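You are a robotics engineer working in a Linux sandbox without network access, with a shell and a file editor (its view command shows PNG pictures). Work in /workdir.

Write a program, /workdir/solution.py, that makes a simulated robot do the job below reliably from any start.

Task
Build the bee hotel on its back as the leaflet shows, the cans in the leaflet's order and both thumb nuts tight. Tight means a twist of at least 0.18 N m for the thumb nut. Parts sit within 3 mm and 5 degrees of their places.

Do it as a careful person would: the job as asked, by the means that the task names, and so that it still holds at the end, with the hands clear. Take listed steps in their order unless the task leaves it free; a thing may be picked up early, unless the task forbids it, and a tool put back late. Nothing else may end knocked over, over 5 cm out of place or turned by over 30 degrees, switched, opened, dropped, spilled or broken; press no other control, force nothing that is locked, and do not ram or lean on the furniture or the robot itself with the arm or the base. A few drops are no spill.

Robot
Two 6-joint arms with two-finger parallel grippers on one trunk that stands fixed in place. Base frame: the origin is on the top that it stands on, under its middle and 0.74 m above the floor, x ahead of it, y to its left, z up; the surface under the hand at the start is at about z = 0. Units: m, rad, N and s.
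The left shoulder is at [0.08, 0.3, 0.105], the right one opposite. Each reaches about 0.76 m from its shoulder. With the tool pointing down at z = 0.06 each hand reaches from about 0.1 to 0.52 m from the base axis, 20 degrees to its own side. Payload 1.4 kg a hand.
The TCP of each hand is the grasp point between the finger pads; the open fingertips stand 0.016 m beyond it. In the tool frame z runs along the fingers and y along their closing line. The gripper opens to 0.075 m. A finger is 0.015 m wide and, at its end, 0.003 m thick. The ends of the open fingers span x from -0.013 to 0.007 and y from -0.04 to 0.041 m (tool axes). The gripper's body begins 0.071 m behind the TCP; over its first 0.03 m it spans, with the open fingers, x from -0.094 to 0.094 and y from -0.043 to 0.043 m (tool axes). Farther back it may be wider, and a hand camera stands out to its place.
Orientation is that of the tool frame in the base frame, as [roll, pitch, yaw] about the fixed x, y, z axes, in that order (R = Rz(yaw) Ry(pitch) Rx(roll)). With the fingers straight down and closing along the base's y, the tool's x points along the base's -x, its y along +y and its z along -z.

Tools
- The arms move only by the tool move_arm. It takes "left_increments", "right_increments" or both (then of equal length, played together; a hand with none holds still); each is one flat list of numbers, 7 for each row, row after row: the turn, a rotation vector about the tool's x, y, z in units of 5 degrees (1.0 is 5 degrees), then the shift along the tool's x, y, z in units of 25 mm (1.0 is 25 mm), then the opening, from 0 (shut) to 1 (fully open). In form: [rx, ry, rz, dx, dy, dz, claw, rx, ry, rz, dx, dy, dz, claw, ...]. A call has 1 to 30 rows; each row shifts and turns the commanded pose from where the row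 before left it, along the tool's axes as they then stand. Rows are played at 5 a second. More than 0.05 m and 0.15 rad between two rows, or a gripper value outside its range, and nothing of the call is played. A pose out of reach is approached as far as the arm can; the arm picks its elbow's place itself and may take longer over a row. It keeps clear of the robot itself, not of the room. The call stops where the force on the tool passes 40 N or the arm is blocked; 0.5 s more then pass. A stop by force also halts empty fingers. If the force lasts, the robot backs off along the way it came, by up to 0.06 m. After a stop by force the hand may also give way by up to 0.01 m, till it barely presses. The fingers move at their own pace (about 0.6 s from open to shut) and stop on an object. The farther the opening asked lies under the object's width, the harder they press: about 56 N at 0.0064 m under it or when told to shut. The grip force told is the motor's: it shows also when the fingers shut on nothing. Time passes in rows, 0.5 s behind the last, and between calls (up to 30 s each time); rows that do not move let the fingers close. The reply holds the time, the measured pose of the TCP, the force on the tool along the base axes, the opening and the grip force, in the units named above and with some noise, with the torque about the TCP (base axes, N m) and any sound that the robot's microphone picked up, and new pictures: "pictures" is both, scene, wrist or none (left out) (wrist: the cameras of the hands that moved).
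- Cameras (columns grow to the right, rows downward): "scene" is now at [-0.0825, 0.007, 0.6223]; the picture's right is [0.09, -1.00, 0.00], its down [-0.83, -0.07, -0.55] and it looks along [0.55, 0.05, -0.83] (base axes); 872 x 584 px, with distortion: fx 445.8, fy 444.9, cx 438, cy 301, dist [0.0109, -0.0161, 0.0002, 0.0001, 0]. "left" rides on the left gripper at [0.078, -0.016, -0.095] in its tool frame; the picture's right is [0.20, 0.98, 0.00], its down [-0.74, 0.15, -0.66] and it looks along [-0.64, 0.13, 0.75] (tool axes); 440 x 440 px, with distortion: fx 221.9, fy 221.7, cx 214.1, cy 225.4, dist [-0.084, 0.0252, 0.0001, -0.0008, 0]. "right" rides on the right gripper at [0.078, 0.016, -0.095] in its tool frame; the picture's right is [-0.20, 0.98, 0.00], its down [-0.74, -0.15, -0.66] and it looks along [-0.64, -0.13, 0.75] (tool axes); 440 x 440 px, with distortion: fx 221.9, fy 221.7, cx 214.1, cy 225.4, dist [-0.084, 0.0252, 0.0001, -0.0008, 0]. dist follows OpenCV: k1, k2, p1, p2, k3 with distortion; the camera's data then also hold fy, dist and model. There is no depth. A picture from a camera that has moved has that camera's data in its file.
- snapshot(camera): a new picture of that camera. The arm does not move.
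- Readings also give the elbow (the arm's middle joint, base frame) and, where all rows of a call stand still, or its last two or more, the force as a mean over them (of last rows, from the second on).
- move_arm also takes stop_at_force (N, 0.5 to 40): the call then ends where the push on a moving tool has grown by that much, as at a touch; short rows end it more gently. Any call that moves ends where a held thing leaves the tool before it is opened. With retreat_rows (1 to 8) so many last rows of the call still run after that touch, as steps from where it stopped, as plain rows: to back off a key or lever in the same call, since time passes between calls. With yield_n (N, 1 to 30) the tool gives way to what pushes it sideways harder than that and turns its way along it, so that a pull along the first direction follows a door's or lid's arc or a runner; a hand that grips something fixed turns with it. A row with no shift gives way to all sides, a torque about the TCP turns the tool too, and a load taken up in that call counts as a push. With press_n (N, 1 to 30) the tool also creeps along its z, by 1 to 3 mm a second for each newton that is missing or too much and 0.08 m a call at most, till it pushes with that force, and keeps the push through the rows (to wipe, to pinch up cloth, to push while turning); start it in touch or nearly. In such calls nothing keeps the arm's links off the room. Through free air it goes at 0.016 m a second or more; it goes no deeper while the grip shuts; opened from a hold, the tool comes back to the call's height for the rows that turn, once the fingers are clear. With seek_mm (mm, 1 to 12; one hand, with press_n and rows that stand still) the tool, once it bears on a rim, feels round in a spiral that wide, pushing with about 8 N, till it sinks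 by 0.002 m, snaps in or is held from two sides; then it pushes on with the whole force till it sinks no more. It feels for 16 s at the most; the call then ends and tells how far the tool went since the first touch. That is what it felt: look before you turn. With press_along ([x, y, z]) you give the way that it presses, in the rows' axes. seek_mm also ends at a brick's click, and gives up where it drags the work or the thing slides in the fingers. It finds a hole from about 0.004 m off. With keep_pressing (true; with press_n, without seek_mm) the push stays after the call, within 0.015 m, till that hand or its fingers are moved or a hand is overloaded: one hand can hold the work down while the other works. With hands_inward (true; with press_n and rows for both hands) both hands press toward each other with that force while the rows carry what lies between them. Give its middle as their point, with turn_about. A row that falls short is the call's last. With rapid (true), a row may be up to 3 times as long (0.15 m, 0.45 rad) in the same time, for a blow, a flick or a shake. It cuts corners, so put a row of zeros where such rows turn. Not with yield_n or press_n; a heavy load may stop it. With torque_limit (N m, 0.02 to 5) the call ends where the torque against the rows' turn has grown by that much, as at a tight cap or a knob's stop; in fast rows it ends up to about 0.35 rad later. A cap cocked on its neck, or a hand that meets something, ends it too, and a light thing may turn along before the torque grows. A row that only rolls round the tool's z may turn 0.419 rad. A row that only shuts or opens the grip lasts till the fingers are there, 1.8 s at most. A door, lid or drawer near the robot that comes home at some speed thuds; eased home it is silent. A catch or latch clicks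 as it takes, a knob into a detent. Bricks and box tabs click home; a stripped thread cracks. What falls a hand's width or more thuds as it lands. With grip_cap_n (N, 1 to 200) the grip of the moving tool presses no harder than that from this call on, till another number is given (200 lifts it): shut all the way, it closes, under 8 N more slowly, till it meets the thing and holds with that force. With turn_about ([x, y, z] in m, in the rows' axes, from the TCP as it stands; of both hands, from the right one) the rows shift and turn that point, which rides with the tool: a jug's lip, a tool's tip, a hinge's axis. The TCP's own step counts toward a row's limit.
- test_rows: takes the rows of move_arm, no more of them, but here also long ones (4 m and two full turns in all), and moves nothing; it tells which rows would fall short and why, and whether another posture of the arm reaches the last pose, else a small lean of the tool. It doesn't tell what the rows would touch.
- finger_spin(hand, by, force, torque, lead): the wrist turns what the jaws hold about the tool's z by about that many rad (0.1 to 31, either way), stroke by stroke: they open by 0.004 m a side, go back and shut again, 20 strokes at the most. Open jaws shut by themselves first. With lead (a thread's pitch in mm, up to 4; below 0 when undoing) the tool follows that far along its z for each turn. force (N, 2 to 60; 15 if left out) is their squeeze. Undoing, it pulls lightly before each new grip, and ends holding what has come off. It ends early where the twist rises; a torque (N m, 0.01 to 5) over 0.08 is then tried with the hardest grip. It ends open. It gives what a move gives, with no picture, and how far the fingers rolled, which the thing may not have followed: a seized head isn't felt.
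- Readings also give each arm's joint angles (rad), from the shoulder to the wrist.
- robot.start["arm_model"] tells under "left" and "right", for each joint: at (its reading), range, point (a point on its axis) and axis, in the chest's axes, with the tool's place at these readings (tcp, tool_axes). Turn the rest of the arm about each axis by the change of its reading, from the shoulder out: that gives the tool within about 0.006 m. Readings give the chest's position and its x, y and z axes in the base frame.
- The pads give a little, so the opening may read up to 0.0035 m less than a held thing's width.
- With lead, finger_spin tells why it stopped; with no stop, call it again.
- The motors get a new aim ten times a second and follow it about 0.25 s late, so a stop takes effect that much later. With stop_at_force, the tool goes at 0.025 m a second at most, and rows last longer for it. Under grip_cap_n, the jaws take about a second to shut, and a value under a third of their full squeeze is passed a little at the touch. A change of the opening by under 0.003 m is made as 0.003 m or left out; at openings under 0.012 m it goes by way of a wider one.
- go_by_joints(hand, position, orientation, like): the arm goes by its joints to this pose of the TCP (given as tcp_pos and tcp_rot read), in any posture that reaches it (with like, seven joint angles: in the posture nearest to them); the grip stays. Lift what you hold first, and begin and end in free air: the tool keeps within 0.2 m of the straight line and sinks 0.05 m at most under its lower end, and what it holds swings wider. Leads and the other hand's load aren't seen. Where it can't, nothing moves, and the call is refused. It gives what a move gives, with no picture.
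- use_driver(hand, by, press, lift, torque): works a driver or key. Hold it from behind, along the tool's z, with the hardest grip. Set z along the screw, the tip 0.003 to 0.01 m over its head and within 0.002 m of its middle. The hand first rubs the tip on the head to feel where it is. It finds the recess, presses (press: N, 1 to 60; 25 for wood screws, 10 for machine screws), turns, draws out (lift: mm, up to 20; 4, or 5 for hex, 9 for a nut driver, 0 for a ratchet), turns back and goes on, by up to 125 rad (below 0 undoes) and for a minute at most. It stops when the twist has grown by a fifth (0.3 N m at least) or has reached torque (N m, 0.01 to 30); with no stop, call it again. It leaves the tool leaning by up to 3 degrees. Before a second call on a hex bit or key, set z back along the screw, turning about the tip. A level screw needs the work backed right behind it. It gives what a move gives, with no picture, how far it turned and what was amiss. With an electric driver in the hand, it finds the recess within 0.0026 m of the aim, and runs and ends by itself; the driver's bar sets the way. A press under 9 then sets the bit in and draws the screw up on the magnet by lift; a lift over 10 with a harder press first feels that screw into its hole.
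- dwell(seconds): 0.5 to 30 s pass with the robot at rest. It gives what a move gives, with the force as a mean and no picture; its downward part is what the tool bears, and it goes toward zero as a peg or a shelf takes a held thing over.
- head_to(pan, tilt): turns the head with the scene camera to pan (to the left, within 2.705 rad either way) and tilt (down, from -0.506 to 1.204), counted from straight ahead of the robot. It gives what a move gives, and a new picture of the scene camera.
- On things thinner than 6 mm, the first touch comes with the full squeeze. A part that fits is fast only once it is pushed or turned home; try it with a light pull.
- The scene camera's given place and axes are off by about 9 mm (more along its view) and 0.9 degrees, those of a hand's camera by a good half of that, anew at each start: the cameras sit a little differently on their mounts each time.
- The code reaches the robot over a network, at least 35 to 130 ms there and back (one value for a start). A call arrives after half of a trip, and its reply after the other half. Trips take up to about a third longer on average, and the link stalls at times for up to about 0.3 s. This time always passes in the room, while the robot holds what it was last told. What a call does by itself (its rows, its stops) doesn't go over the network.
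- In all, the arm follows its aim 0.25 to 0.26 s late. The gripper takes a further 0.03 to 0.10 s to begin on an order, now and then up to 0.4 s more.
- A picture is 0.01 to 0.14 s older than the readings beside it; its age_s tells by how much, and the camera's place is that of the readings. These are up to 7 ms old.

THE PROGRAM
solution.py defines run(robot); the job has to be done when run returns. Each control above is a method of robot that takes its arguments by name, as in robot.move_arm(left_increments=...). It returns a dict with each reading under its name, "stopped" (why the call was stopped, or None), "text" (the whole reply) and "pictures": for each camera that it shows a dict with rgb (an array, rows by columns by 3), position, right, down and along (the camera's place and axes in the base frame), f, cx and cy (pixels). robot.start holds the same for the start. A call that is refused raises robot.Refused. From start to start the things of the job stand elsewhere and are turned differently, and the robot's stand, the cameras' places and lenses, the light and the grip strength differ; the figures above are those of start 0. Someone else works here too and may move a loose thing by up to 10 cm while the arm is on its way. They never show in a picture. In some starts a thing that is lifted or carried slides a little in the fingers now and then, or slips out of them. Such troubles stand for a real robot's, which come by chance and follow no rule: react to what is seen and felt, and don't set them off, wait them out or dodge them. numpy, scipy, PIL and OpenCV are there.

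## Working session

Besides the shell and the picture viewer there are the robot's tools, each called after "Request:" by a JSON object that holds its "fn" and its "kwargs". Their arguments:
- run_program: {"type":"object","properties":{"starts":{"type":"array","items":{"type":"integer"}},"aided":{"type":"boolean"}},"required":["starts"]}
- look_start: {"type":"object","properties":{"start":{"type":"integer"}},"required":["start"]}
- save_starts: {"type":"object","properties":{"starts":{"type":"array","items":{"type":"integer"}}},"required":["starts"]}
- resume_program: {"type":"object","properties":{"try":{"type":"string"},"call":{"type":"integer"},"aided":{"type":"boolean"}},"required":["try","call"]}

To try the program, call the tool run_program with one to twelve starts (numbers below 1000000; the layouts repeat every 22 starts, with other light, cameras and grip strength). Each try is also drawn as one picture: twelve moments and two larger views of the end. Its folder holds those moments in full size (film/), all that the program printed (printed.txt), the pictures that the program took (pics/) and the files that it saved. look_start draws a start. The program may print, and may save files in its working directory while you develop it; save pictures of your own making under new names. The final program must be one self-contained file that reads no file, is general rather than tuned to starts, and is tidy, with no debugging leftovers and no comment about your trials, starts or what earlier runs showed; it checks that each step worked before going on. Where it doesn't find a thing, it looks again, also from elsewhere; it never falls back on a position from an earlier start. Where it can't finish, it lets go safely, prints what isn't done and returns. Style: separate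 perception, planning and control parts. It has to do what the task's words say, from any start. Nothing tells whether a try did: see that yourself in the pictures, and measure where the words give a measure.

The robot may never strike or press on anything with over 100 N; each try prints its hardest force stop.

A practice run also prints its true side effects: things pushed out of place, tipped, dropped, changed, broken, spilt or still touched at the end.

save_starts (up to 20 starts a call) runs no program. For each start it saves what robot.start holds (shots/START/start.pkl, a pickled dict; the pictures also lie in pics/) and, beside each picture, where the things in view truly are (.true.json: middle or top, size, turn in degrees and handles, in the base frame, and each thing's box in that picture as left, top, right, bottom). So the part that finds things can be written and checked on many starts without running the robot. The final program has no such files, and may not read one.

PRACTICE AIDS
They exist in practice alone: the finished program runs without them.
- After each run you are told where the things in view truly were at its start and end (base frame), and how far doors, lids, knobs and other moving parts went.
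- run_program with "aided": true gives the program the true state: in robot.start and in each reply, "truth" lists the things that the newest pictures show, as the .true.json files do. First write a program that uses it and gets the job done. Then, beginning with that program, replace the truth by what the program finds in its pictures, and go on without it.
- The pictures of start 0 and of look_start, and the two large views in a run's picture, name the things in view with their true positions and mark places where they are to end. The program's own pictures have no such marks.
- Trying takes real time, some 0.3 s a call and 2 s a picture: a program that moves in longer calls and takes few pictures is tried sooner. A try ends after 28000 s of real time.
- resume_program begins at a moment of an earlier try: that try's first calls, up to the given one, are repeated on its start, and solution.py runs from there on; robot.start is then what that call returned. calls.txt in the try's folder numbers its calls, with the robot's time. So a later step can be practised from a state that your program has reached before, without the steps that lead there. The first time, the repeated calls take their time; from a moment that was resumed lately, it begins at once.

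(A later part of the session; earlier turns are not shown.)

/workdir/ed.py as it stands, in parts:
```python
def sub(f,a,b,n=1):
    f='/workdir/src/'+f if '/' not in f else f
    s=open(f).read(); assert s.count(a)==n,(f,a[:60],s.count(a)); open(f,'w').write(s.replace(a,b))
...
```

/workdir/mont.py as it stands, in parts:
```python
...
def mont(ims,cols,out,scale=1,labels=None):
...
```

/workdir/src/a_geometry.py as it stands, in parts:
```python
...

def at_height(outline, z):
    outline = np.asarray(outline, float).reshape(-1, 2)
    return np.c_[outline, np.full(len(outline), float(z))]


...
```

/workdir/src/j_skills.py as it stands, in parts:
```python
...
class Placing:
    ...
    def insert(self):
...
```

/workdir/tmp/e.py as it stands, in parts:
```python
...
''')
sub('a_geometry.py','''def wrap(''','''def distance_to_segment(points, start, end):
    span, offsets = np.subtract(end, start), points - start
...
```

```bash
cd /workdir; cat src/j_skills.py
```

```text
# ======================================================================================
# Control: looking, picking, placing and screwing
# ======================================================================================

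class Hands:
    """The skills from which the job is put together."""

    def __init__(self, robot):
        self.world = World(robot.start)
        note("world", self.world)  #dev
        self.link = Link(robot, self.world)
        self.planner = Planner(self.world)
        self.arms = {hand: Arm(self.link, hand, robot.start) for hand in HANDS}
        self.dice = np.random.default_rng(0)

    def holder(self):
        return next((hand for hand in HANDS if self.world.tools[hand].held), None)

    def check(self, hand, reply):
        """Raises a setback if the held part has gone, or the hand has met something."""
        tool = self.world.tools[hand]
        if tool.held and tool.opening < 0.7 * tool.held.kind.width - 1:
            raise Setback(f"the {self.world.lose(hand).name} has slipped out")
        if reply["stopped"]:
            raise Setback(f"the {hand} hand was stopped: {reply['stopped']}")

    def go(self, hand, goal):
        self.check(hand, self.arms[hand].travel(self.planner.route(Room(self.world), hand, goal)))

    def park(self, hand):
        goal = self.planner.parked(hand)
        if np.abs(goal - self.world.tools[hand].joints()).max() > 0.1:
            self.go(hand, goal)

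    def rise(self, hand, height):
        """Lifts the hand straight up, leaning it only where the arm is too short."""
        arm, pivot = self.arms[hand], self.planner.lowest_point(hand)
        start = arm.tool.pose()
        steps = np.linspace(0, height, 2 + int(height / 10))[1:]
        path = [self.planner.reachable(hand, shifted(start, step * UP), pivot) for step in steps]
        arm.touching = False
        return arm.follow([joints for joints in path if joints is not None] or [arm.tool.joints()])

    def approach(self, hand, pose, opening=None):
        self.park(other_hand(hand))
        goal = self.planner.reachable(hand, pose, self.planner.lowest_point(hand))
        if goal is None:
            raise Setback(f"the {hand} hand cannot get there")
        if opening is not None and abs(opening - self.arms[hand].opening) > 1:
            self.arms[hand].set_fingers(opening)
        self.go(hand, goal)

    def visit(self, hand, point, roll=0.0):
        """Brings a hand's camera over a place; gives whether that hand can get there."""
        goal = self.planner.viewpoint(Room(self.world), hand, np.asarray(point, float), roll)
        if goal is not None:
            self.park(other_hand(hand))
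            self.go(hand, goal)
        return goal is not None

    def look(self, camera, things):
        """Takes a picture. Gives, for each of the things, whether it is where it is believed."""
        seen = self.world.see_all(self.link.picture(camera), things)
        return [seen[thing] for thing in things]

    def glance(self):
        """Checks the table with the head camera, and finds what has been moved."""
        view = self.link.picture("scene")
        for thing, seen in self.world.see_all(view).items():
            if seen is False and thing.kind is not LEAFLET:
                self.world.find_again(view, thing, 130)

    def look_for(self, hand, thing):
        """Searches round the place where a thing has been, with the hand's camera and then with the head's."""
        if not any(self.world.find_again(self.link.picture(camera), thing, 130) for camera in (hand, "scene")):
            self.park(hand)
            self.world.find_again(self.link.picture("scene"), thing, 200)
        raise Setback(f"the {thing.kind.name} has moved")

    def straddle(self, hand, part, grip):
        """Brings the open fingers down on both sides of a part."""
        arm, kind = self.arms[hand], part.kind
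        tips, opening = pads_on(kind), approach_opening(kind)

        def above(height):
            return shifted(part.pose() @ grip, height * UP)

        def look():
            seen = self.look(hand, part.lineage())
            note("pick", kind.name, hand, seen, part.pose(), "pitch", (math.pi - lean_of(grip)) / DEG)  #dev
            if not any(seen):
                self.look_for(hand, part.lineage()[0])

        self.approach(hand, above(kind.depth + 25), opening)
        look()
        if self.planner.costs(Room(self.world), hand, above(2.5)[None], opening - 2, 8)[0] == np.inf:
            raise Setback(f"there is no room round the {kind.name}")
        arm.settle(above(kind.depth + 6), tips, 0.15 * (opening - kind.width))
        look()
        self.check(hand, arm.line(above(4)))
        arm.settle(above(0), tips, 1.2, 3)
        if arm.miss(above(0), tips)[1] > 0.35 * kind.depth:
            raise Setback(f"the fingers do not get down beside the {kind.name}")

    def pinch(self, hand, kind, force=FULL_GRIP):
        arm = self.arms[hand]
        arm.set_fingers(0, grip_cap_n=force)
        note("width", arm.tool.opening)  #dev
        if not -4 < arm.tool.opening - kind.width < 2:
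            arm.set_fingers(approach_opening(kind))
            raise Setback(f"the fingers have missed the {kind.name}")

    def pick(self, hand, part, grip):
        self.straddle(hand, part, grip)
        self.pinch(hand, part.kind)
        sunk, lineage = part.sunk(), part.lineage()
        self.world.grasp(hand, part)
        self.check(hand, self.rise(hand, sunk + 14))
        seen = self.look(hand, lineage)
        note("held", seen, inverse(part.local))  #dev


class Placing:
    """Brings the part that a hand holds into a seat."""

    def __init__(self, hands, hand, seat):
        self.hands, self.world, self.hand, self.seat = hands, hands.world, hand, seat
        self.arm = hands.arms[hand]
        self.part, room = self.arm.tool.held, Room(self.world)
        self.kind = self.part.kind
        self.twist = hands.planner.turn_at(room, hand, seat)[0]
        self.clear = max(room.headroom(self.kind, seat.pose(), 6), seat.depth)
        self.anchors = seat.owner.lineage() if seat.owner else []
        self.offset = np.eye(4)

    def above(self, height, yaw=0.0):
        """The tool's pose that holds the part so high over its seat."""
        return self.seat.pose() @ self.offset @ level_pose(0, 0, height, yaw) @ self.twist @ inverse(self.part.local)

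    def heights(self):
        """Of the corners of the part's foot, over its seat."""
        return apply(inverse(self.seat.pose()) @ self.part.pose(), self.kind.foot)[:, 2]

    def aim(self, height, tolerance, tries=3):
        return self.arm.settle(self.above(height), apply(self.part.local, self.kind.foot), tolerance, tries)

    def step_to(self, height, yaw=0.0):
        self.hands.check(self.hand, self.arm.nudge(self.above(height, yaw), free=False))

    def look(self):
        self.world.belief.loosen(self.part.span, 0.004 * self.part.leeway())
        *seen, _ = self.hands.look(self.hand, [*self.anchors, self.part])
        if False in seen and True not in seen:
            self.hands.rise(self.hand, max(5, self.clear + 15 - self.heights().min()))
            self.hands.look_for(self.hand, self.anchors[0])

    def arrive(self):
        note("place", self.kind.name, self.seat.pose(), "clear", self.clear)  #dev
        self.hands.approach(self.hand, self.above(self.clear + 16))
        self.look()
        if self.hands.planner.turn_at(Room(self.world), self.hand, self.seat)[1] == np.inf:
            raise Setback(f"the {self.kind.name} does not go in with this grip")
        self.aim(self.clear + 10, 1.5, 4)
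        if self.clear > self.seat.depth + 4 and not self.arm.touching:
            self.look()
            self.hands.check(self.hand, self.arm.line(self.above(self.seat.depth + 10)))

    def line_up(self):
        """Holds the part just over the rim."""
        for _ in range(2):
            self.look()
            if self.aim(self.seat.depth + 3.5, 0.3 + 0.35 * self.kind.lead_in):
                break

    def lower(self):
        """Goes down in steps for as long as the part slides in; gives whether it has got home."""
        rim = aim = self.seat.depth
        for step in (4.5, 5.5, 10, 11, 11, 11, 5, 5):
            height = self.heights().max()
            inside = height < rim - 4
            if not rim or height < 3.5 or height - aim > (10 if inside else 6.5) or (self.arm.touching and not inside):
                break
            aim = max(aim - step, min(0, aim - 3))
            self.step_to(aim)
            if self.kind.period and step < 5:
                self.look()
            note("  enter", self.arm.miss(self.above(0), apply(self.part.local, self.kind.foot))[0], self.heights().max() - aim)  #dev
        return self.heights().max() < 6

    def back_out(self):
        """Lifts the part off whatever stopped it, and learns from the height at which that was."""
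        heights, rim = self.heights(), self.seat.depth
        note("  blocked", heights.min() - rim, heights.max() - rim)  #dev
        if self.seat.owner and self.arm.touching and 1 < heights.min() - rim < 9:
            self.world.touch(self.part, self.seat.owner, self.kind.foot[heights.argmin()], self.seat.local[2, 3] + rim)
        self.hands.check(self.hand, self.hands.rise(self.hand, max(4, rim + 8 - self.heights().min())))
        self.world.belief.loosen(self.part.span, 0.1 * self.part.leeway())
        self.hands.look("scene", [self.part])

    def insert(self):
        for attempt in range(10):
            scatter = self.hands.dice.normal(size=3) * self.kind.lead_in * min(0.2 * attempt, 0.8)
            self.offset = level_pose(*scatter[:2], 0, scatter[2] / 100)
            self.line_up()
            if self.lower():
                return
            self.back_out()
        raise Setback(f"the {self.kind.name} does not go in")

    def set_down(self):
        """Goes on down till the seat bears the part."""
        for push in (2, 4.5, 7):
            if not self.arm.touching:
                self.step_to(-push)
        note("  down", self.heights().min(), self.heights().max())  #dev

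    def let_go(self):
        self.arm.nudge(shifted(self.arm.tool.pose(), 0.3 * UP), free=False)
        self.arm.set_fingers(release_opening(self.kind))
        self.world.release(self.hand, self.seat.owner)
        if not self.seat.owner:
            self.world.settle(self.part)
        self.hands.check(self.hand, self.hands.rise(self.hand, self.kind.depth + 18))

    def sits_right(self):
        seen = self.hands.look(self.hand, [*self.anchors, self.part])
        note("placed", seen, twist_between(self.seat.pose() @ self.twist, self.part.pose()) / np.r_[DEG, DEG, DEG, 1, 1, 1])  #dev
        offsets = apply(self.part.pose(), self.kind.foot) - apply(self.seat.pose() @ self.twist, self.kind.foot)
        return seen[-1] is not False and np.abs(offsets).max() < 5.0

    def verify(self):
        """Looks at the part in its seat; if that leaves a doubt, again from two other sides."""
        for roll in (None, 0.9, -0.9):
            if roll:
                self.world.belief.loosen(self.part.span, self.part.leeway())
                self.hands.visit(self.hand, self.part.top(), roll)
            if self.sits_right() or not self.seat.owner:
                break
        else:
            raise Setback(f"the {self.kind.name} does not sit right")
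        if self.seat.owner:
            self.world.settle(self.part, self.seat.local @ self.twist)
            self.seat.part, self.part.fitted = self.part, True

    def run(self):
        self.arrive()
        self.insert()
        self.set_down()
        self.let_go()
        self.verify()


class Threading(Placing):
    """Sets a nut on its stud and turns it till the thread has caught."""

    def lower(self):
        for aim in (0, -2.5, -4.5):
            if not self.arm.touching:
                self.step_to(aim)
        height, twist = self.heights().max(), self.kind.twist
        note("  nut on", height, self.arm.miss(self.above(0), apply(self.part.local, self.kind.foot))[0])  #dev
        if not -3 < height < THREAD_MOUTH + 1.5:
            return False
        turning = np.array([self.above(height - 3, -twist * share) for share in np.linspace(0.2, 1, 5)])
        self.hands.check(self.hand, self.arm.follow(self.arm.tool.joints_for(turning)[0]))
        height = self.heights().max()
        self.step_to(height + 6.5, -twist)
        note("  nut pull", height, self.heights().max() - height)  #dev
        if self.heights().max() > height + 2.5:
            return False
        self.twist = level_pose(0, 0, 0, -twist) @ self.twist
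        return True

    def set_down(self):
        self.step_to(self.heights().max() - 1)


class Screwing:
    """Runs a nut that has caught its thread down the stud, stroke by stroke, and tightens it."""

    LIGHT_GRIP = 11         # N; the fingers slip before they can overtighten
    AIMED_TORQUE = 0.45     # N m as read, well beyond what the wrist's friction and the reading's scatter add
    LEAST_TORQUE = 0.33     # N m as read, enough where the hardest grip slips

    def __init__(self, hands, seat, widest):
        self.hands, self.world, self.seat, self.nut = hands, hands.world, seat, seat.part
        self.hand, self.grip, self.first, self.last = hands.planner.sweep(self.nut, widest)
        self.arm, self.heading = hands.arms[self.hand], self.first
        note("nut sweep", self.hand, (math.pi - lean_of(self.grip)) / DEG, (self.first - self.last) / DEG)  #dev

    def pose(self, heading):
        return level_pose(*self.nut.pose()[:3, 3], heading) @ self.grip

    def height(self):
        """Of the nut over the roof."""
        return self.nut.local[2, 3] - ROOF_THICKNESS

    def look(self):
        return self.hands.look(self.hand, self.nut.lineage())

    def swing(self, heading):
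        """Turns the hand about the stud; gives the twist that the wrist feels then."""
        headings = np.linspace(self.heading, heading, 2 + int(abs(heading - self.heading) / 0.13))[1:]
        reply = self.arm.follow(self.arm.tool.joints_for(np.array([self.pose(each) for each in headings]))[0])
        self.hands.check(self.hand, reply)
        self.heading, fingers = heading, self.arm.tool.pose()[:3, 2]
        return np.dot(reply[f"{self.hand}_torque"], fingers) / fingers[2]

    def take_hold(self, force):
        """Goes back to where a stroke begins, and grips the nut there."""
        if self.heading != self.first:
            self.arm.set_fingers(approach_opening(NUT) - 2)
            self.look()
            self.swing(self.first)
            if not any(self.look()):
                raise Setback("the thumb nut is not where it was")
            self.arm.settle(self.pose(self.first), pads_on(NUT), 1.0, 2)
        self.hands.pinch(self.hand, NUT, force)

    def run_down(self):
        turns = max((THREAD + 0.6) / THREAD_PITCH - self.seat.turns, (self.height() - 1.5) / THREAD_PITCH)
        stroke = (self.first - self.last) / (2 * math.pi)
        for _ in range(math.ceil(turns / stroke)):
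            self.take_hold(self.LIGHT_GRIP)
            torque = self.swing(self.last)
            self.seat.turns += stroke
            self.world.sink(self.nut, min(THREAD_PITCH * stroke, max(self.height(), 0)))
            note("  nut stroke", self.height(), torque)  #dev

    def tighten(self):
        """Turns on in small steps with the hardest grip; gives whether the twist has risen far enough."""
        torques = [0.0]
        for _ in range(math.ceil(3 * math.pi / (self.first - self.last))):
            self.take_hold(FULL_GRIP)
            while self.heading > self.last:
                torques.append(self.swing(max(self.last, self.heading - (2.5 if torques[-1] > 0.17 else 8) * DEG)))
                note("  nut torque", torques[-1])  #dev
                if torques[-1] > self.AIMED_TORQUE or sum(torque > self.LEAST_TORQUE for torque in torques) > 7:
                    return True
        return False

    def run(self):
        hands = self.hands
        try:
            hands.straddle(self.hand, self.nut, inverse(self.nut.pose()) @ self.pose(self.first))
            self.run_down()
            tight = self.tighten()
        finally:
            self.arm.set_fingers(approach_opening(NUT) - 2, grip_cap_n=FULL_GRIP)
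        hands.check(self.hand, hands.rise(self.hand, 30))
        self.world.belief.loosen(self.nut.span, spread(0.01, (0.01, 0.01, 1.5)))
        self.look()
        note("nut done", tight, self.height())  #dev
        if not tight or self.height() > 3.0:
            raise Setback("the thumb nut is not tight on the roof")
        self.seat.tight = True
```

```bash
cd /workdir; cat build.py devrun.py lg.py replay.py ed.py; python3 build.py final; wc solution.py; python3 -c "import solution"; grep -n "note(" solution.py | head
```

```text
"python3 build.py final|dev : writes solution.py"
import sys,glob,re
src=''.join(open(f).read() for f in sorted(glob.glob('/workdir/src/*.py')))
if sys.argv[1]=='final':
    out=''.join(l for l in src.splitlines(True) if not l.rstrip().endswith('#dev'))
    assert 'note(' not in out
else:
    out='''import sys; sys.path.insert(0,'/workdir')
import devrun, traceback
def run(robot):
    m=devrun.load()
    try: m.run(robot)
    except Exception: print(traceback.format_exc(-3,False)[-700:])
    devrun.finish()
'''
open('/workdir/solution.py','w').write(out); print(len(out.splitlines()),'lines')
"""Development harness: runs src/ with logging."""
import glob,os,sys,time,pickle,traceback
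import numpy as np, cv2
cv2.setNumThreads(1)
np.set_printoptions(precision=2,suppress=True,linewidth=220)
G={}
class Log:
    def __init__(s): s.f=None; s.calls=0; s.clock=0; s.t0=time.time(); s.view=None; s.im=None; s.n=0; s.world=None; s.tag=''; s.record=[]
    def w(s,*a):
        if s.f is None: s.f=open('log.txt','a')
        print('%4d %6.1f'%(s.calls,s.clock),*a,file=s.f,flush=True)
    def canvas(s,view):
        if view is not s.view:
            s.flush(); s.view=view; s.n+=1; s.name='ov/%03d_%s.jpg'%(s.calls,view.camera); s.s=2 if view.camera!='scene' else 1.5
            s.im=cv2.resize((255*(view.rgb[:,:,::-1]/255.)**.75).astype(np.uint8),None,fx=s.s,fy=s.s,interpolation=cv2.INTER_CUBIC)
            if os.path.exists(s.name): s.im=cv2.imread(s.name)
        return s.im
    def flush(s):
        if s.im is not None: os.makedirs('ov',exist_ok=True); cv2.imwrite(s.name,s.im,[1,88]); s.im=None; s.view=None
    def dots(s,view,shape,pose,col,bl=()):
        im=s.canvas(view); o=G['Outline'](view,shape,pose,list(bl))
        for p in view.project(G['apply'](pose,o.points)): cv2.circle(im,tuple(np.round(((p+.5)*s.s-.5)*16).astype(int).tolist()),12,col,-1,cv2.LINE_AA,4)
L=Log()
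def tw(t): return '[%s | %s]'%(' '.join('%.2f'%x for x in np.degrees(t[:3])),' '.join('%.1f'%x for x in t[3:]))
def ps(P): return '(%.1f %.1f %.1f y%.1f l%.1f)'%(*P[:3,3],np.degrees(G['yaw_of'](P)),np.degrees(G['lean_of'](P)))
def note(what,*a):
    if isinstance(what,G['Thing']):
        view,fit,exp=a[:3]
        if fit is None: return L.w('   see',what.kind.name,None,*a[3:])
        L.w('   see',view.camera,what.kind.name,'%.2f s%.0f n%d'%(fit.score,fit.surprise,fit.count),tw(G['twist_between'](exp,fit.pose)),*a[3:])
        L.dots(view,what.kind.shape,fit.pose,(0,255,0) if fit.score>=.85*what.kind.least[1] else (0,0,255),L.world.blockers(view.camera,[what]))
    elif what=='fingers':
        view,fit=a; L.w('   fingers',view.camera,fit and '%.2f s%.0f'%(fit.score,fit.surprise))
        if fit: L.dots(view,G['finger_shape'](view.camera,L.world.tools[view.camera].opening),fit.pose,(255,255,0))
    elif what=='sightings':
        if a[2]: L.w('   sightings',a[0].camera,a[1].name,' '.join('%.2f/%.2f@%d,%d'%(x.colour,x.fit.score,*x.pose[:2,3]) for x in sorted(a[2],key=lambda x:-x.merit)[:3]))
    elif what=='adopt':
        L.w('  adopt',a[1].kind.name,ps(a[1].pose()),'merit %.2f'%a[2].merit); L.dots(a[0],a[1].kind.shape,a[2].fit.pose,(255,0,255))
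    elif what=='call':
        name,args,r=a; L.calls+=1; L.clock=r.get('clock',L.clock); L.flush()
        L.record.append((name,args,{k:v for k,v in r.items() if k not in('pictures','text')}))
        if name not in('snapshot',):
            h=args.get('hand') or ('left' if 'left_increments' in args else 'right' if 'right_increments' in args else None)
            short={k:(len(v)//7 if 'increments' in k else v) for k,v in args.items()}
            odd={k:v for k,v in r.items() if not any(x in k for x in('tcp_','contact_force','_torque','gripper_','joint angles','elbow','mean force','chest','head pan','joints allow','pictures','text','clock','truth')) and v is not None}
            if odd or name not in('move_arm','go_by_joints') or (len(short)>1 and name=='move_arm'): L.w('  call',name,short,odd,*([r[h+'_contact_force'],r[h+'_torque'],r[h+'_gripper_width']] if h and h+'_torque' in r else []))
        L.last=r
    elif what=='follow':
        arm=a[0]; L.w('     mv',arm.hand[0],'d',np.degrees(a[1]),'err',np.degrees(a[2]),'bias',np.degrees(arm.bias),'F',L.last.get(arm.hand+'_contact_force'))
    elif what=='settle': L.w('    settle %.2f %.2f'%a[1:])
    elif what=='order': L.w('  order',a[1])
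    elif what=='world': L.world=a[0]
    elif what=='checkpoint': checkpoint(*a)
    else: L.w(what,*[ps(x) if isinstance(x,np.ndarray) and x.shape==(4,4) else ('%.2f'%x if isinstance(x,float) else np.array(x) if isinstance(x,tuple) else x) for x in a])
def kinds(m): return {k.name:k for k in [*m.ON_THE_TABLE,m.DIVIDER,m.CANE]}
def save(obj,name,robot=None):
    m=sys.modules['devsrc']
    class P(pickle.Pickler):
        def persistent_id(s,o):
            if isinstance(o,m.Kind): return o.name
            if robot is not None and o is robot: return 'robot'
            if isinstance(o,m.View): return 'view'
    P(open(name,'wb')).dump(obj)
def restore(name,robot=None):
    m=sys.modules['devsrc']; K=kinds(m)
    class U(pickle.Unpickler):
        def persistent_load(s,i): return robot if i=='robot' else K.get(i)
    return U(open(name,'rb')).load()
def checkpoint(job):
    os.makedirs('cp',exist_ok=True); save(job,'cp/%d.pkl'%L.calls,job.link.robot); L.w('checkpoint')
def resume(robot,run,call):
    job=restore('/workdir/runs/%s/cp/%d.pkl'%(run,call),robot); L.world=job.world; L.calls=call; return job
def load(path=None):
    G['note']=note; G['__name__']='devsrc'
    import types; m=types.ModuleType('devsrc'); sys.modules['devsrc']=m
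    src=''.join(open(f).read() for f in sorted(glob.glob('/workdir/src/*.py')))
    if path: src=open(path).read()
    open('all.py','w').write(src); m.note=note
    exec(compile(src,os.path.abspath('all.py'),'exec'),m.__dict__); G.update(m.__dict__); return m
def finish():
    L.flush(); pickle.dump(L.record,open('record.pkl','wb')); print('calls',L.calls,'clock',L.clock,'real %.0f'%(time.time()-L.t0),'cpu %.0f'%time.process_time())
"python3 lg.py run [from to [regex]] [-v|-s]: compact log"
import sys,re
run=sys.argv[1]; a=[x for x in sys.argv[2:] if not x.startswith('-')]; lo,hi=(int(a[0]),int(a[1])) if a else (0,1e9); pat=a[2] if len(a)>2 else None
out=[]
for l in open(f'/workdir/runs/{run}/log.txt'):
    try: n=int(l.split()[0])
    except: continue
    if not lo<=n<=hi: continue
    t=l[12:].strip()
    if '-s' in sys.argv:
        if re.match('plan |SETBACK|blocked|down|placed|survey|refused|call|nut',t):
            t=re.sub(r'\s+',' ',t).replace('[ ','[')
            if t.startswith('plan') : out.append('\n%d '%n+t[5:].replace(' direct',''))
            elif t.startswith('blocked'): out.append('B'+'/'.join('%.1f'%float(x) for x in t.split()[1:]))
            elif t.startswith('down'): out.append('D%.1f'%float(t.split()[-1]))
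            elif t.startswith('placed'):
                s=re.findall(r'True|False|None',t); v=[float(x) for x in t[t.rindex('[')+1:-1].split()]
                out.append(''.join(x[0] for x in s)+('' if max(map(abs,v))<2.5 else str([round(x,1) for x in v]).replace(',','')))
            elif t.startswith('call'):
                if 'out of reach' in t: out.append('OOR')
                elif "'stopped'" in t: out.append('STOP(%s)'%t[t.index("'stopped'")+11:][:70])
                elif 'sound' in t or 'heard' in t: out.append(t[:160])
            elif t.startswith('refused'): out.append('ref')
            elif t.startswith('nut stroke'): out.append('%.1f/%02.0f'%(float(t.split()[2]),100*float(t.split()[3])))
            elif t.startswith('nut torque'): out.append('%02.0f'%(100*float(t.split()[2])))
            elif t.startswith('nut sweep'): out.append('\n%d '%n+t[4:])
            else: out.append(t[:200].replace('nut ','') if t.startswith('nut') else t[:200])
    elif '-v' in sys.argv or not re.match('see |mv |sightings|fingers|checkpoint|route',t) or (pat and re.search(pat,t)): out.append('\n%d %s'%(n,re.sub(r'\s+',' ',t)[:170]))
o=' '.join(out)
if '-q' in sys.argv: o='\n'.join(x for x in o.split('\n') if not re.fullmatch(r'\d+ [a-z ]+ [\d\.]+ D-?[0-2]\.\d T+ ?',x))
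print(o)
"event-level replay: the perception of a recorded run is redone offline with the present src"
import sys,glob,os,json,pickle; sys.path.insert(0,'/workdir')
import numpy as np, cv2, devrun
def picture(f):
    j=json.load(open(f[:-4]+'.json')); j['rgb']=np.ascontiguousarray(cv2.imread(f)[:,:,::-1]); return j
class End(BaseException): pass
class Fake:
    class Refused(Exception): pass
    def __init__(s,run,call,stop=1e9):
        s.rec=pickle.load(open(f'/workdir/runs/{run}/record.pkl','rb')); s.n=call; s.stop=stop
        fs=[f for f in sorted(glob.glob(f'/workdir/runs/{run}/pics/*.png'),key=lambda f:(int(os.path.basename(f).split('_')[0]),f)) if not os.path.basename(f).startswith('000')]
        s.pics=dict(zip([i for i,r in enumerate(s.rec) if r[0] in('snapshot','head_to')],fs))
    def reply(s,i):
        name,args,r=s.rec[i]; r=dict(r)
        if i in s.pics: r['pictures']={args.get('camera','scene'):picture(s.pics[i])}
        return r
    def __getattr__(s,name):
        def f(**a):
            if s.n>=min(len(s.rec),s.stop) or s.rec[s.n][0]!=name: raise End((s.n,name))
            s.n+=1; return s.reply(s.n-1)
        return f
def zoom(m,view,items,centre,half=45,s=6):
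    x0,y0=(np.array(centre)-half).astype(int); x0=int(np.clip(x0,0,view.size[0]-2*half)); y0=int(np.clip(y0,0,view.size[1]-2*half))
    im=cv2.resize((255*(view.rgb[y0:y0+2*half,x0:x0+2*half,::-1]/255.)**.7).astype(np.uint8),None,fx=s,fy=s,interpolation=cv2.INTER_CUBIC)
    for shape,pose,bl,col in items:
        o=m.Outline(view,shape,pose,bl)
        for p in view.project(m.apply(pose,o.points)): cv2.circle(im,tuple(np.round(((p-(x0,y0)+.5)*s-.5)*16).astype(int).tolist()),22,col,-1,cv2.LINE_AA,4)
    return im
def rerun(run,hook,first=0,stop=1e9,own=True):
    "replays a run from its last checkpoint before first, with its own code; hook(m,job,robot,what,*a) sees every note"
    os.chdir('/workdir/tmp'); open('log.txt','w').close(); m=devrun.load(f'/workdir/runs/{run}/all.py' if own else None)
    cps=sorted(int(f[:-4]) for f in os.listdir(f'/workdir/runs/{run}/cp')); call=max([cps[0]]+[c for c in cps if c<=first])
    rb=Fake(run,call,stop); job=devrun.resume(rb,run,call); m.note=lambda *a: hook(m,job,rb,*a); m.print=lambda *a:None
    try: job.build()
    except (End,m.Stuck) as e: print(run,'ended',rb.n,e)
    return m,job
def sub(f,a,b,n=1):
    f='/workdir/src/'+f if '/' not in f else f
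    s=open(f).read(); assert s.count(a)==n,(f,a[:60],s.count(a)); open(f,'w').write(s.replace(a,b))
def between(f,a,b,new):
    "replace from the start of a up to the start of b (None: the end)"
    f='/workdir/src/'+f if '/' not in f else f
    s=open(f).read(); assert s.count(a)==1,(f,a,s.count(a)); i=s.index(a); j=len(s) if b is None else s.index(b,i+1); open(f,'w').write(s[:i]+new+s[j:])
2369 lines
  2369  13693 119400 solution.py
```

Request:
{"fn": "run_program", "kwargs": {"starts": [13,14]}}

```text
start 13: the program ran to its end; ended at 1449 s after 1027 calls; force stops 0; side effects: none; picture: runs/030_start13/film.png
truly, at the start (base frame, m): bee hotel frame middle [0.381, -0.013, 0.039], turned -92.0 degrees; divider board middle [0.431, 0.205, 0.031], turned -76.0 degrees; divider board middle [0.481, 0.217, 0.031], turned -76.0 degrees; cane block middle [0.322, 0.198, 0.031], turned -93.0 degrees; bamboo cane middle [0.271, -0.178, 0.042], turned -97.0 degrees; bamboo cane middle [0.312, -0.184, 0.042], turned -97.0 degrees; bamboo cane middle [0.265, -0.222, 0.042], turned -97.0 degrees; bamboo cane middle [0.307, -0.227, 0.042], turned -97.0 degrees; bamboo cane middle [0.26, -0.266, 0.042], turned -97.0 degrees; bamboo cane middle [0.302, -0.271, 0.042], turned -97.0 degrees; bamboo cane middle [0.255, -0.31, 0.042], turned -97.0 degrees; bamboo cane middle [0.296, -0.315, 0.042], turned -97.0 degrees; nesting can middle [0.127, 0.208, 0.036], turned -143.0 degrees; nesting can middle [0.194, 0.324, 0.036], turned 142.0 degrees; nesting can middle [0.166, 0.11, 0.036], turned 18.0 degrees; drilled log middle [0.15, -0.424, 0.027], turned 88.0 degrees
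truly, at the end (base frame, m): bee hotel frame middle [0.38, -0.013, 0.039], turned -93.0 degrees; divider board middle [0.391, -0.013, 0.033], turned -93.0 degrees; divider board middle [0.325, -0.01, 0.033], turned -93.0 degrees; cane block middle [0.358, -0.012, 0.041], turned -93.0 degrees; bamboo cane middle [0.342, -0.033, 0.068], turned -93.0 degrees; bamboo cane middle [0.372, 0.008, 0.068], turned -78.0 degrees; bamboo cane middle [0.347, 0.051, 0.068], turned -93.0 degrees; bamboo cane middle [0.345, 0.009, 0.068], turned -93.0 degrees; bamboo cane middle [0.369, -0.035, 0.068], turned -78.0 degrees; bamboo cane middle [0.374, 0.05, 0.068], turned -63.0 degrees; bamboo cane middle [0.34, -0.075, 0.068], turned -78.0 degrees; bamboo cane middle [0.367, -0.076, 0.068], turned -48.0 degrees; nesting can middle [0.296, 0.048, 0.046], turned 78.0 degrees; nesting can middle [0.292, -0.008, 0.046], turned 78.0 degrees; nesting can middle [0.29, -0.066, 0.046], turned 60.0 degrees; drilled log middle [0.426, -0.016, 0.053], turned 99.0 degrees
The bee hotel is built, and both thumb nuts are tight.

start 14: the program ran to its end; ended at 1288 s after 978 calls; force stops 0; side effects: none; picture: runs/030_start14/film.png
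truly, at the start (base frame, m): bee hotel frame middle [0.38, 0.404, 0.039], turned -95.0 degrees; divider board middle [0.385, 0.627, 0.031], turned -95.0 degrees; divider board middle [0.437, 0.622, 0.031], turned -95.0 degrees; cane block middle [0.171, 0.603, 0.031], turned -66.0 degrees; bamboo cane middle [0.265, 0.218, 0.042], turned -69.0 degrees; bamboo cane middle [0.305, 0.233, 0.042], turned -69.0 degrees; bamboo cane middle [0.281, 0.177, 0.042], turned -69.0 degrees; bamboo cane middle [0.32, 0.192, 0.042], turned -69.0 degrees; bamboo cane middle [0.297, 0.136, 0.042], turned -69.0 degrees; bamboo cane middle [0.336, 0.151, 0.042], turned -69.0 degrees; bamboo cane middle [0.312, 0.095, 0.042], turned -69.0 degrees; bamboo cane middle [0.351, 0.11, 0.042], turned -69.0 degrees; nesting can middle [0.41, 0.818, 0.036], turned 25.0 degrees; nesting can middle [0.286, 0.614, 0.036], turned -105.0 degrees; drilled log middle [0.174, 0.132, 0.027], turned 59.0 degrees; drilled cork middle [0.101, 0.061, 0.023], turned -53.0 degrees
truly, at the end (base frame, m): bee hotel frame middle [0.381, 0.404, 0.039], turned -95.0 degrees; divider board middle [0.393, 0.403, 0.033], turned -95.0 degrees; divider board middle [0.326, 0.408, 0.033], turned -95.0 degrees; cane block middle [0.36, 0.406, 0.041], turned -95.0 degrees; bamboo cane middle [0.375, 0.427, 0.068], turned -20.0 degrees; bamboo cane middle [0.34, 0.345, 0.068], turned -50.0 degrees; bamboo cane middle [0.367, 0.342, 0.068], turned -36.0 degrees; bamboo cane middle [0.378, 0.468, 0.068], turned -20.0 degrees; bamboo cane middle [0.349, 0.429, 0.068], turned -5.0 degrees; bamboo cane middle [0.344, 0.387, 0.068], turned -20.0 degrees; bamboo cane middle [0.351, 0.47, 0.068], turned -5.0 degrees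; bamboo cane middle [0.371, 0.384, 0.068], turned -20.0 degrees; nesting can middle [0.298, 0.466, 0.046], turned 5.0 degrees; nesting can middle [0.294, 0.41, 0.046], turned 1.0 degrees; nesting can middle [0.29, 0.356, 0.046], turned -49.0 degrees; drilled log middle [0.426, 0.4, 0.053], turned 130.0 degrees
Trying again: the yellow can has slipped out.
Trying again: the frame has moved.
Trying again: the frame has moved.
The bee hotel is built, and both thumb nuts are tight.
```

```bash
cd /workdir; grep -l "slipped" runs/*/log.txt | while read f; do echo $f; grep -B3 "slipped out" $f | cut -c1-260; done | tail -120
```

```text
runs/024_start11/log.txt
 518  579.3 route left 587.20
 519  581.9   call move_arm {'left_increments': 20} {'stopped': 'stopped in row 8 (left hand): the held thing left the tool; the commanded pose is now the measured one', 'stopped in row 8 (left hand)': 'the held thing left the tool; the commanded pose is now t
 519  581.9      mv l d [-26.63 -34.03  36.     1.09  -4.83 -29.68] err [-24.17 -29.17  54.3  -15.79  -4.13 -27.3 ] bias [ 0.02  0.02 -0.31  0.2   0.01  0.02] F [-1.9, 1.6, -0.8]
 519  581.9 SETBACK the roof has slipped out
runs/026_start12/log.txt
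 132  172.5 route left 3548.93
 133  173.4   call move_arm {'left_increments': 20} {'stopped': 'stopped in row 1 (left hand): the held thing left the tool; the commanded pose is now the measured one', 'stopped in row 1 (left hand)': 'the held thing left the tool; the commanded pose is now t
 133  173.4      mv l d [ 47.15  33.48 -52.47  19.49  -0.53  41.71] err [ 47.25  33.41 -52.15  19.29  -0.53  41.69] bias [-0.04  0.01 -0.    0.06  0.03 -0.03] F [-0.5, 0.1, -0.5]
 133  173.4 SETBACK the block has slipped out
--
 152  196.9 route left 588.26
 153  200.1   call move_arm {'left_increments': 30} {'stopped': 'stopped in row 11 (left hand): the held thing left the tool; the commanded pose is now the measured one', 'stopped in row 11 (left hand)': 'the held thing left the tool; the commanded pose is now
 153  200.1      mv l d [  70.18   29.46  -45.35   15.98   -0.97 -115.21] err [ 49.38  21.72 -29.45   9.14  -0.84 -82.1 ] bias [-0.04 -0.01  0.02  0.03  0.01  0.  ] F [-0.9, -0.2, -0.9]
 153  200.1 SETBACK the block has slipped out
--
 292  379.7 route left 95.86
 293  382.4   call move_arm {'left_increments': 5} {'stopped': 'stopped in row 5 (left hand): the held thing left the tool; the commanded pose is now the measured one', 'heard': 'thud', 'stopped in row 5 (left hand)': 'the held thing left the tool; the command
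 293  382.4      mv l d [-2.48 15.69 18.11 -1.83  1.45 -2.16] err [ 0.27 -0.12  0.02  0.11 -0.26  0.39] bias [-0.01  0.07  0.07 -0.06  0.02 -0.01] F [-0.1, -0.4, 0.3]
 293  382.4 SETBACK the cane has slipped out
--
 320  417.1 route left 149.95
 321  420.0   call move_arm {'left_increments': 7} {'stopped': 'stopped in row 7 (left hand): the held thing left the tool; the commanded pose is now the measured one', 'heard': 'thud', 'stopped in row 7 (left hand)': 'the held thing left the tool; the command
 321  420.0      mv l d [-3.4   3.62 28.69 -2.26 -0.19 -2.36] err [ 0.07 -0.16 -0.14  0.12 -0.29  0.09] bias [ 0.01  0.05  0.1  -0.01  0.01  0.01] F [-0.2, 0.0, 1.6]
 321  420.0 SETBACK the cane has slipped out
runs/026_start4/log.txt
 560  684.3 route right 607.62
 561  686.6   call move_arm {'right_increments': 26} {'stopped': 'stopped in row 6 (right hand): the held thing left the tool; the commanded pose is now the measured one', 'stopped in row 6 (right hand)': 'the held thing left the tool; the commanded pose is no
 561  686.6      mv r d [75.22 -1.7   1.17 -0.47 -0.46  0.02] err [65.54 -0.66  6.04 -5.7  -0.34  0.09] bias [ 0.03 -0.08 -0.13  0.04  0.03 -0.02] F [0.7, -0.9, -0.8]
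 561  686.6 SETBACK the log has slipped out
--
 720  888.2 route left 489.85
 721  889.5   call move_arm {'left_increments': 22} {'stopped': 'stopped in row 1 (left hand): the held thing left the tool; the commanded pose is now the measured one', 'stopped in row 1 (left hand)': 'the held thing left the tool; the commanded pose is now t
 721  889.5      mv l d [-55.24  41.17 -73.66  31.17  -2.45 -38.65] err [-55.12  41.9  -73.09  30.14  -2.54 -38.67] bias [ 0.02 -0.02 -0.17  0.06  0.03  0.01] F [-0.7, -1.1, -0.7]
 721  889.5 SETBACK the thumb nut has slipped out
runs/029_start16/log.txt
 341  367.0 route left 268.19
 342  369.1   call move_arm {'left_increments': 12} {'stopped': 'stopped in row 6 (left hand): the held thing left the tool; the commanded pose is now the measured one', 'stopped in row 6 (left hand)': 'the held thing left the tool; the commanded pose is now t
 342  369.1      mv l d [-12.14  26.83 -33.41   4.56  -3.88 -42.45] err [ -9.93  22.17 -18.17  -5.23  -2.89 -35.91] bias [-0.   -0.07  0.07 -0.05  0.02  0.01] F [-1.5, 0.7, -1.3]
 342  369.1 SETBACK the blue can has slipped out
runs/029_start17/log.txt
 561  619.5 route right 3509.04
 562  620.5   call move_arm {'right_increments': 18} {'stopped': 'stopped in row 1 (right hand): the held thing left the tool; the commanded pose is now the measured one', 'stopped in row 1 (right hand)': 'the held thing left the tool; the commanded pose is no
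 562  620.5      mv r d [ 31.04  10.79 -30.47   4.07  12.24  29.22] err [ 30.96  11.14 -29.38   3.15  12.2   29.22] bias [ 0.03 -0.04  0.03  0.03 -0.   -0.04] F [-0.6, 0.1, -1.4]
 562  620.5 SETBACK the roof has slipped out
runs/029_start21/log.txt
 456  562.6 route left 500.69
 457  566.6   call move_arm {'left_increments': 22} {'stopped': 'stopped in row 13 (left hand): the held thing left the tool; the commanded pose is now the measured one', 'heard': 'thud', 'stopped in row 13 (left hand)': 'the held thing left the tool; the comm
 457  566.6      mv l d [ 50.97  59.28 -88.17  24.65   8.45  29.96] err [ 18.97  23.67 -28.97   6.11   3.14  11.36] bias [-0.02 -0.02 -0.2   0.12 -0.09 -0.03] F [0.8, 0.1, -0.6]
 457  566.6 SETBACK the yellow can has slipped out
```

```bash
cd /workdir; ls runs/029_start16/pics | tail -30 | tr '\n' ' '; ls runs/029_start21/pics | tail -30| tr '\n' ' '; cat crop.py mont.py
```

```text
872_scene.json 872_scene.png 874_right.json 874_right.png 875_scene.json 875_scene.png 879_left.json 879_left.png 880_scene.json 880_scene.png 882_left.json 882_left.png 883_scene.json 883_scene.png 885_left.json 885_left.png 886_scene.json 886_scene.png 890_right.json 890_right.png 891_scene.json 891_scene.png 893_right.json 893_right.png 894_scene.json 894_scene.png 896_right.json 896_right.png 897_scene.json 897_scene.png 974_scene.json 974_scene.png 977_right.json 977_right.png 978_scene.json 978_scene.png 980_right.json 980_right.png 981_scene.json 981_scene.png 983_right.json 983_right.png 984_scene.json 984_scene.png 986_right.json 986_right.png 987_scene.json 987_scene.png 991_left.json 991_left.png 992_scene.json 992_scene.png 994_left.json 994_left.png 995_scene.json 995_scene.png 997_left.json 997_left.png 998_scene.json 998_scene.png "python3 crop.py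 cols x0 y0 x1 y1 scale files..."
import sys,cv2; from mont import mont
c,x0,y0,x1,y1=map(int,sys.argv[1:6]); fs=sys.argv[7:]
mont([cv2.imread(f)[y0:y1,x0:x1] for f in fs],c,'/workdir/tmp/a.png',float(sys.argv[6]),[f.split('/')[1][4:]+' '+f.split('/')[-1][:-4] for f in fs])
import sys,cv2,numpy as np
def mont(ims,cols,out,scale=1,labels=None):
    r=[]
    for i,im in enumerate(ims):
        if isinstance(im,str):
            lab=im.split('/')[-1][:-4]; im=cv2.imread(im)
        else: lab=labels[i] if labels else str(i)
        if scale!=1: im=cv2.resize(im,None,fx=scale,fy=scale,interpolation=cv2.INTER_CUBIC if scale>1 else cv2.INTER_AREA)
        im=im.copy(); cv2.putText(im,lab,(4,16),0,0.55,(255,0,255),1,cv2.LINE_AA); r.append(im)
    h=max(i.shape[0] for i in r);w=max(i.shape[1] for i in r)
    r=[cv2.copyMakeBorder(i,0,h-i.shape[0],0,w-i.shape[1],0) for i in r]
    while len(r)%cols: r.append(r[0]*0)
    cv2.imwrite(out,np.vstack([np.hstack(r[i:i+cols]) for i in range(0,len(r),cols)]))
if __name__=='__main__': mont(sys.argv[4:],int(sys.argv[2]),sys.argv[1],float(sys.argv[3]))
```

```bash
cd /workdir; ls runs/029_start16/ov | awk -F_ '$1>=338 && $1<=380' | sort -n | tr '\n' ' '; echo; ls runs/029_start21/ov | awk -F_ '$1>=450 && $1<=500' | sort -n| tr '\n' ' '; echo; ls runs/026_start12/ov | awk -F_ '$1>=290 && $1<=340' | sort -n| tr '\n' ' '; python3 - <<'E'
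import sys; sys.path.insert(0,'/workdir')
import glob,os,cv2
from mont import mont
def nxt(run,c,k=1):
    fs=sorted(glob.glob(f'runs/{run}/pics/*_scene.png'),key=lambda f:int(os.path.basename(f).split('_')[0]))
    return [f for f in fs if int(os.path.basename(f).split('_')[0])>c][k]
fs=[nxt('029_start16',360,3),nxt('029_start21',480,3),nxt('026_start12',340,3),sorted(glob.glob('runs/026_start12/pics/*_scene.png'),key=lambda f:int(os.path.basename(f).split('_')[0]))[-1]]
print(fs)
mont(fs,2,'tmp/a.png',1)
E
```

```text
341_left.jpg 343_scene.jpg 346_scene.jpg 348_scene.jpg 350_scene.jpg 352_left.jpg 353_scene.jpg 355_left.jpg 356_scene.jpg 358_left.jpg 359_scene.jpg 362_right.jpg 363_scene.jpg 365_right.jpg 366_scene.jpg 368_right.jpg 369_scene.jpg 372_left.jpg 373_scene.jpg 375_left.jpg 376_scene.jpg 378_left.jpg 379_scene.jpg 
451_left.jpg 456_left.jpg 458_scene.jpg 461_scene.jpg 463_scene.jpg 465_scene.jpg 467_left.jpg 468_scene.jpg 470_left.jpg 471_scene.jpg 473_left.jpg 474_scene.jpg 477_right.jpg 478_scene.jpg 480_right.jpg 481_scene.jpg 483_right.jpg 484_scene.jpg 487_left.jpg 488_scene.jpg 490_left.jpg 491_scene.jpg 493_left.jpg 494_scene.jpg 496_left.jpg 497_scene.jpg 500_right.jpg 
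294_scene.jpg 298_left.jpg 302_left.jpg 307_left.jpg 309_left.jpg 317_left.jpg 322_scene.jpg 326_left.jpg 328_left.jpg 335_left.jpg 337_left.jpg ['runs/029_start16/pics/376_scene.png', 'runs/029_start21/pics/489_scene.png', 'runs/026_start12/pics/368_scene.png', 'runs/026_start12/pics/609_scene.png']
```

View /workdir/tmp/a.png

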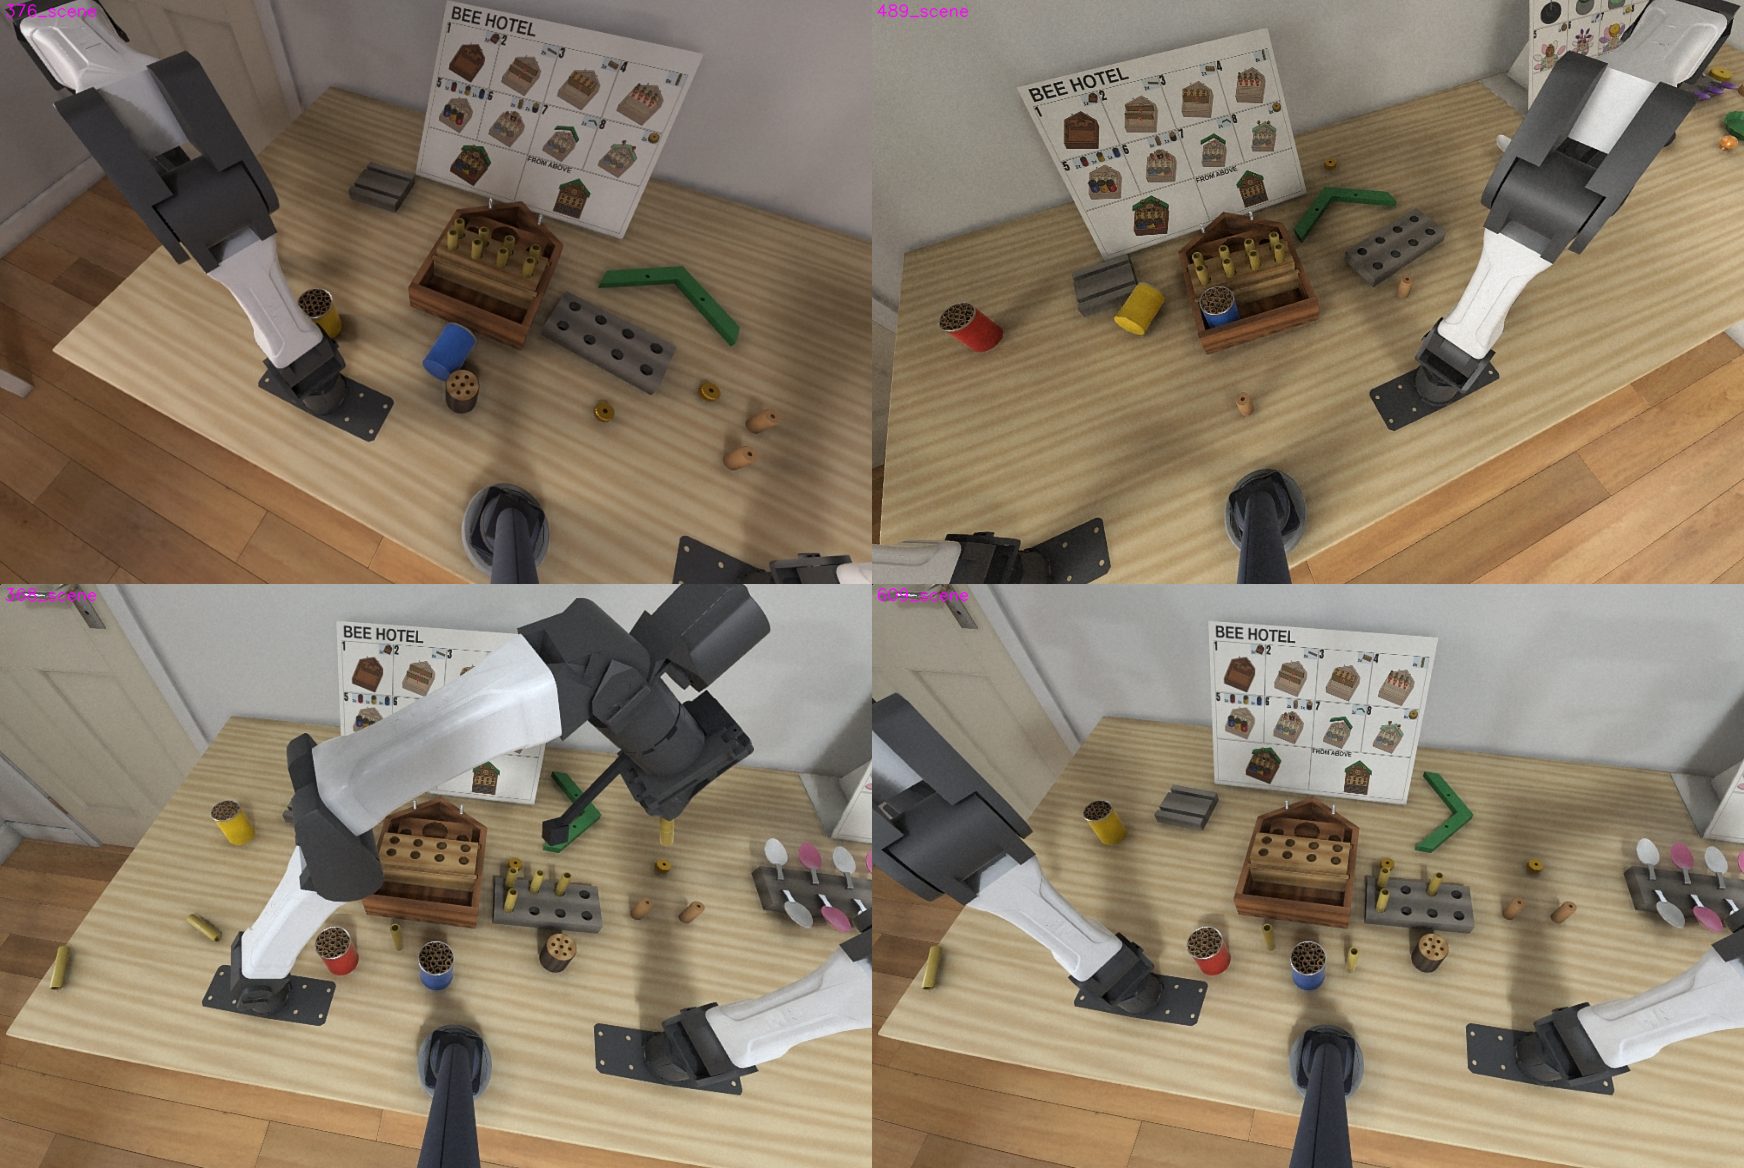

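```bash
cd /workdir; python3 lg.py 026_start12 120 340 -s; python3 lg.py 026_start12 280 296 "route|mv " | cut -c1-200
```

```text
SETBACK the block has moved 
122 block left 1.43 STOP('stopped in row 1 (left hand): the held thing left the tool; the comma) SETBACK the block has slipped out 
142 block left 1.82 STOP('stopped in row 11 (left hand): the held thing left the tool; the comm) SETBACK the block has slipped out 
162 block left 0.68 D-0.1 TT 
191 cane right 1.31 D-5.5 T 
221 cane left 2.76 SETBACK the rack has moved 
230 cane left 1.31 SETBACK the block has moved SETBACK the block has moved D-2.2 T 
269 cane left 0.86 SETBACK the block has moved STOP('stopped in row 5 (left hand): the held thing left the tool; the comma) SETBACK the cane has slipped out 
294 cane left 2.62 SETBACK the block has moved STOP('stopped in row 7 (left hand): the held thing left the tool; the comma) SETBACK the cane has slipped out 
322 cane left 1.94

280 mv l d [ 1.81 -9.74 0.32 -2.75 -1.09 1.65] err [-0.12 -0.17 0.47 -0.21 -0.26 -0.17] bias [-0.01 0.07 0.07 -0.06 0.02 -0.01] F [1.5, -0.9, 0.2] 
282 mv l d [ -0.19 5.65 -25.58 15.52 0.13 -0.11] err [ 0.15 -0.47 2.17 0.85 -0.01 0.06] bias [-0.01 0.07 0.07 -0.06 0.02 -0.01] F [-0.2, 1.7, -2.1] 
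284 route left 961.77 
286 mv l d [-131.2 -35.47 67.94 -1.41 2.92 5.47] err [ 0.02 -0.04 0.05 -0.13 0.15 0.04] bias [-0.01 0.07 0.07 -0.06 0.02 -0.01] F [0.3, 0.8, 0.8] 
287 SETBACK the block has moved 
287 place cane (191.1 518.6 113.6 y154.5 l0.8) clear 40.00 
287 route left 67.76 
288 mv l d [ 3.75 -4.73 -13. 2.72 0.36 2.97] err [ 0.13 0.14 0.42 -0.22 0.33 0.12] bias [-0.01 0.07 0.07 -0.06 0.02 -0.01] F [1.0, 0.8, 0.8] 
290 mv l d [ -1.05 -10.47 -4.88 -1.13 -1.31 -0.59] err [ 0.06 0.27 -0.3 0.19 0.05 0.12] bias [-0.01 0.07 0.07 -0.06 0.02 -0.01] F [-0.3, -0.3, -1.4] 
292 route left 95.86 
293 call move_arm {'left_increments': 5} {'stopped': 'stopped in row 5 (left hand): the held thing left the tool; the commanded pose is now the measured one', 'heard': 'thud' 
293 mv l d [-2.48 15.69 18.11 -1.83 1.45 -2.16] err [ 0.27 -0.12 0.02 0.11 -0.26 0.39] bias [-0.01 0.07 0.07 -0.06 0.02 -0.01] F [-0.1, -0.4, 0.3] 
293 SETBACK the cane has slipped out 
294 plan cane left 2.62 direct 
295 route left 815.74
```

```bash
cd /workdir; mkdir -p bak; cp -r src bak/src_ctx7; cp solution.py bak/solution_ctx7.py; cat > tmp/e1.py <<'E'
from ed import sub, between
sub('a_geometry.py','''def at_height(outline, z):''','''def at_height(outline, z):''')
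E
grep -n "rods" src/*.py; sed -n 1,12p src/b_shape.py
```

```text
src/b_shape.py:7:        self.solids, self.rods, self.strokes = [], [], []
src/b_shape.py:68:        self.rods.append((np.asarray(centre, float), radius, bottom, top))
src/b_shape.py:83:            whole.rods += [(apply(pose, (*centre, 0))[:2], radius, bottom + pose[2, 3], top + pose[2, 3])
src/b_shape.py:84:                           for centre, radius, bottom, top in shape.rods]
src/b_shape.py:102:        for centre, radius, bottom, top in self.rods:


class Shape:
    """The model of a thing: convex solids, and the edges and coloured spots that a camera sees on it."""

    def __init__(self):
        self.solids, self.rods, self.strokes = [], [], []
        self.spots, self.normals, self.paints = np.zeros((0, 3)), np.zeros((0, 3)), np.zeros(0, str)

    def add_spots(self, points, normals, paint):
        points = np.reshape(points, (-1, 3))
        self.spots = np.vstack([self.spots, points])
```

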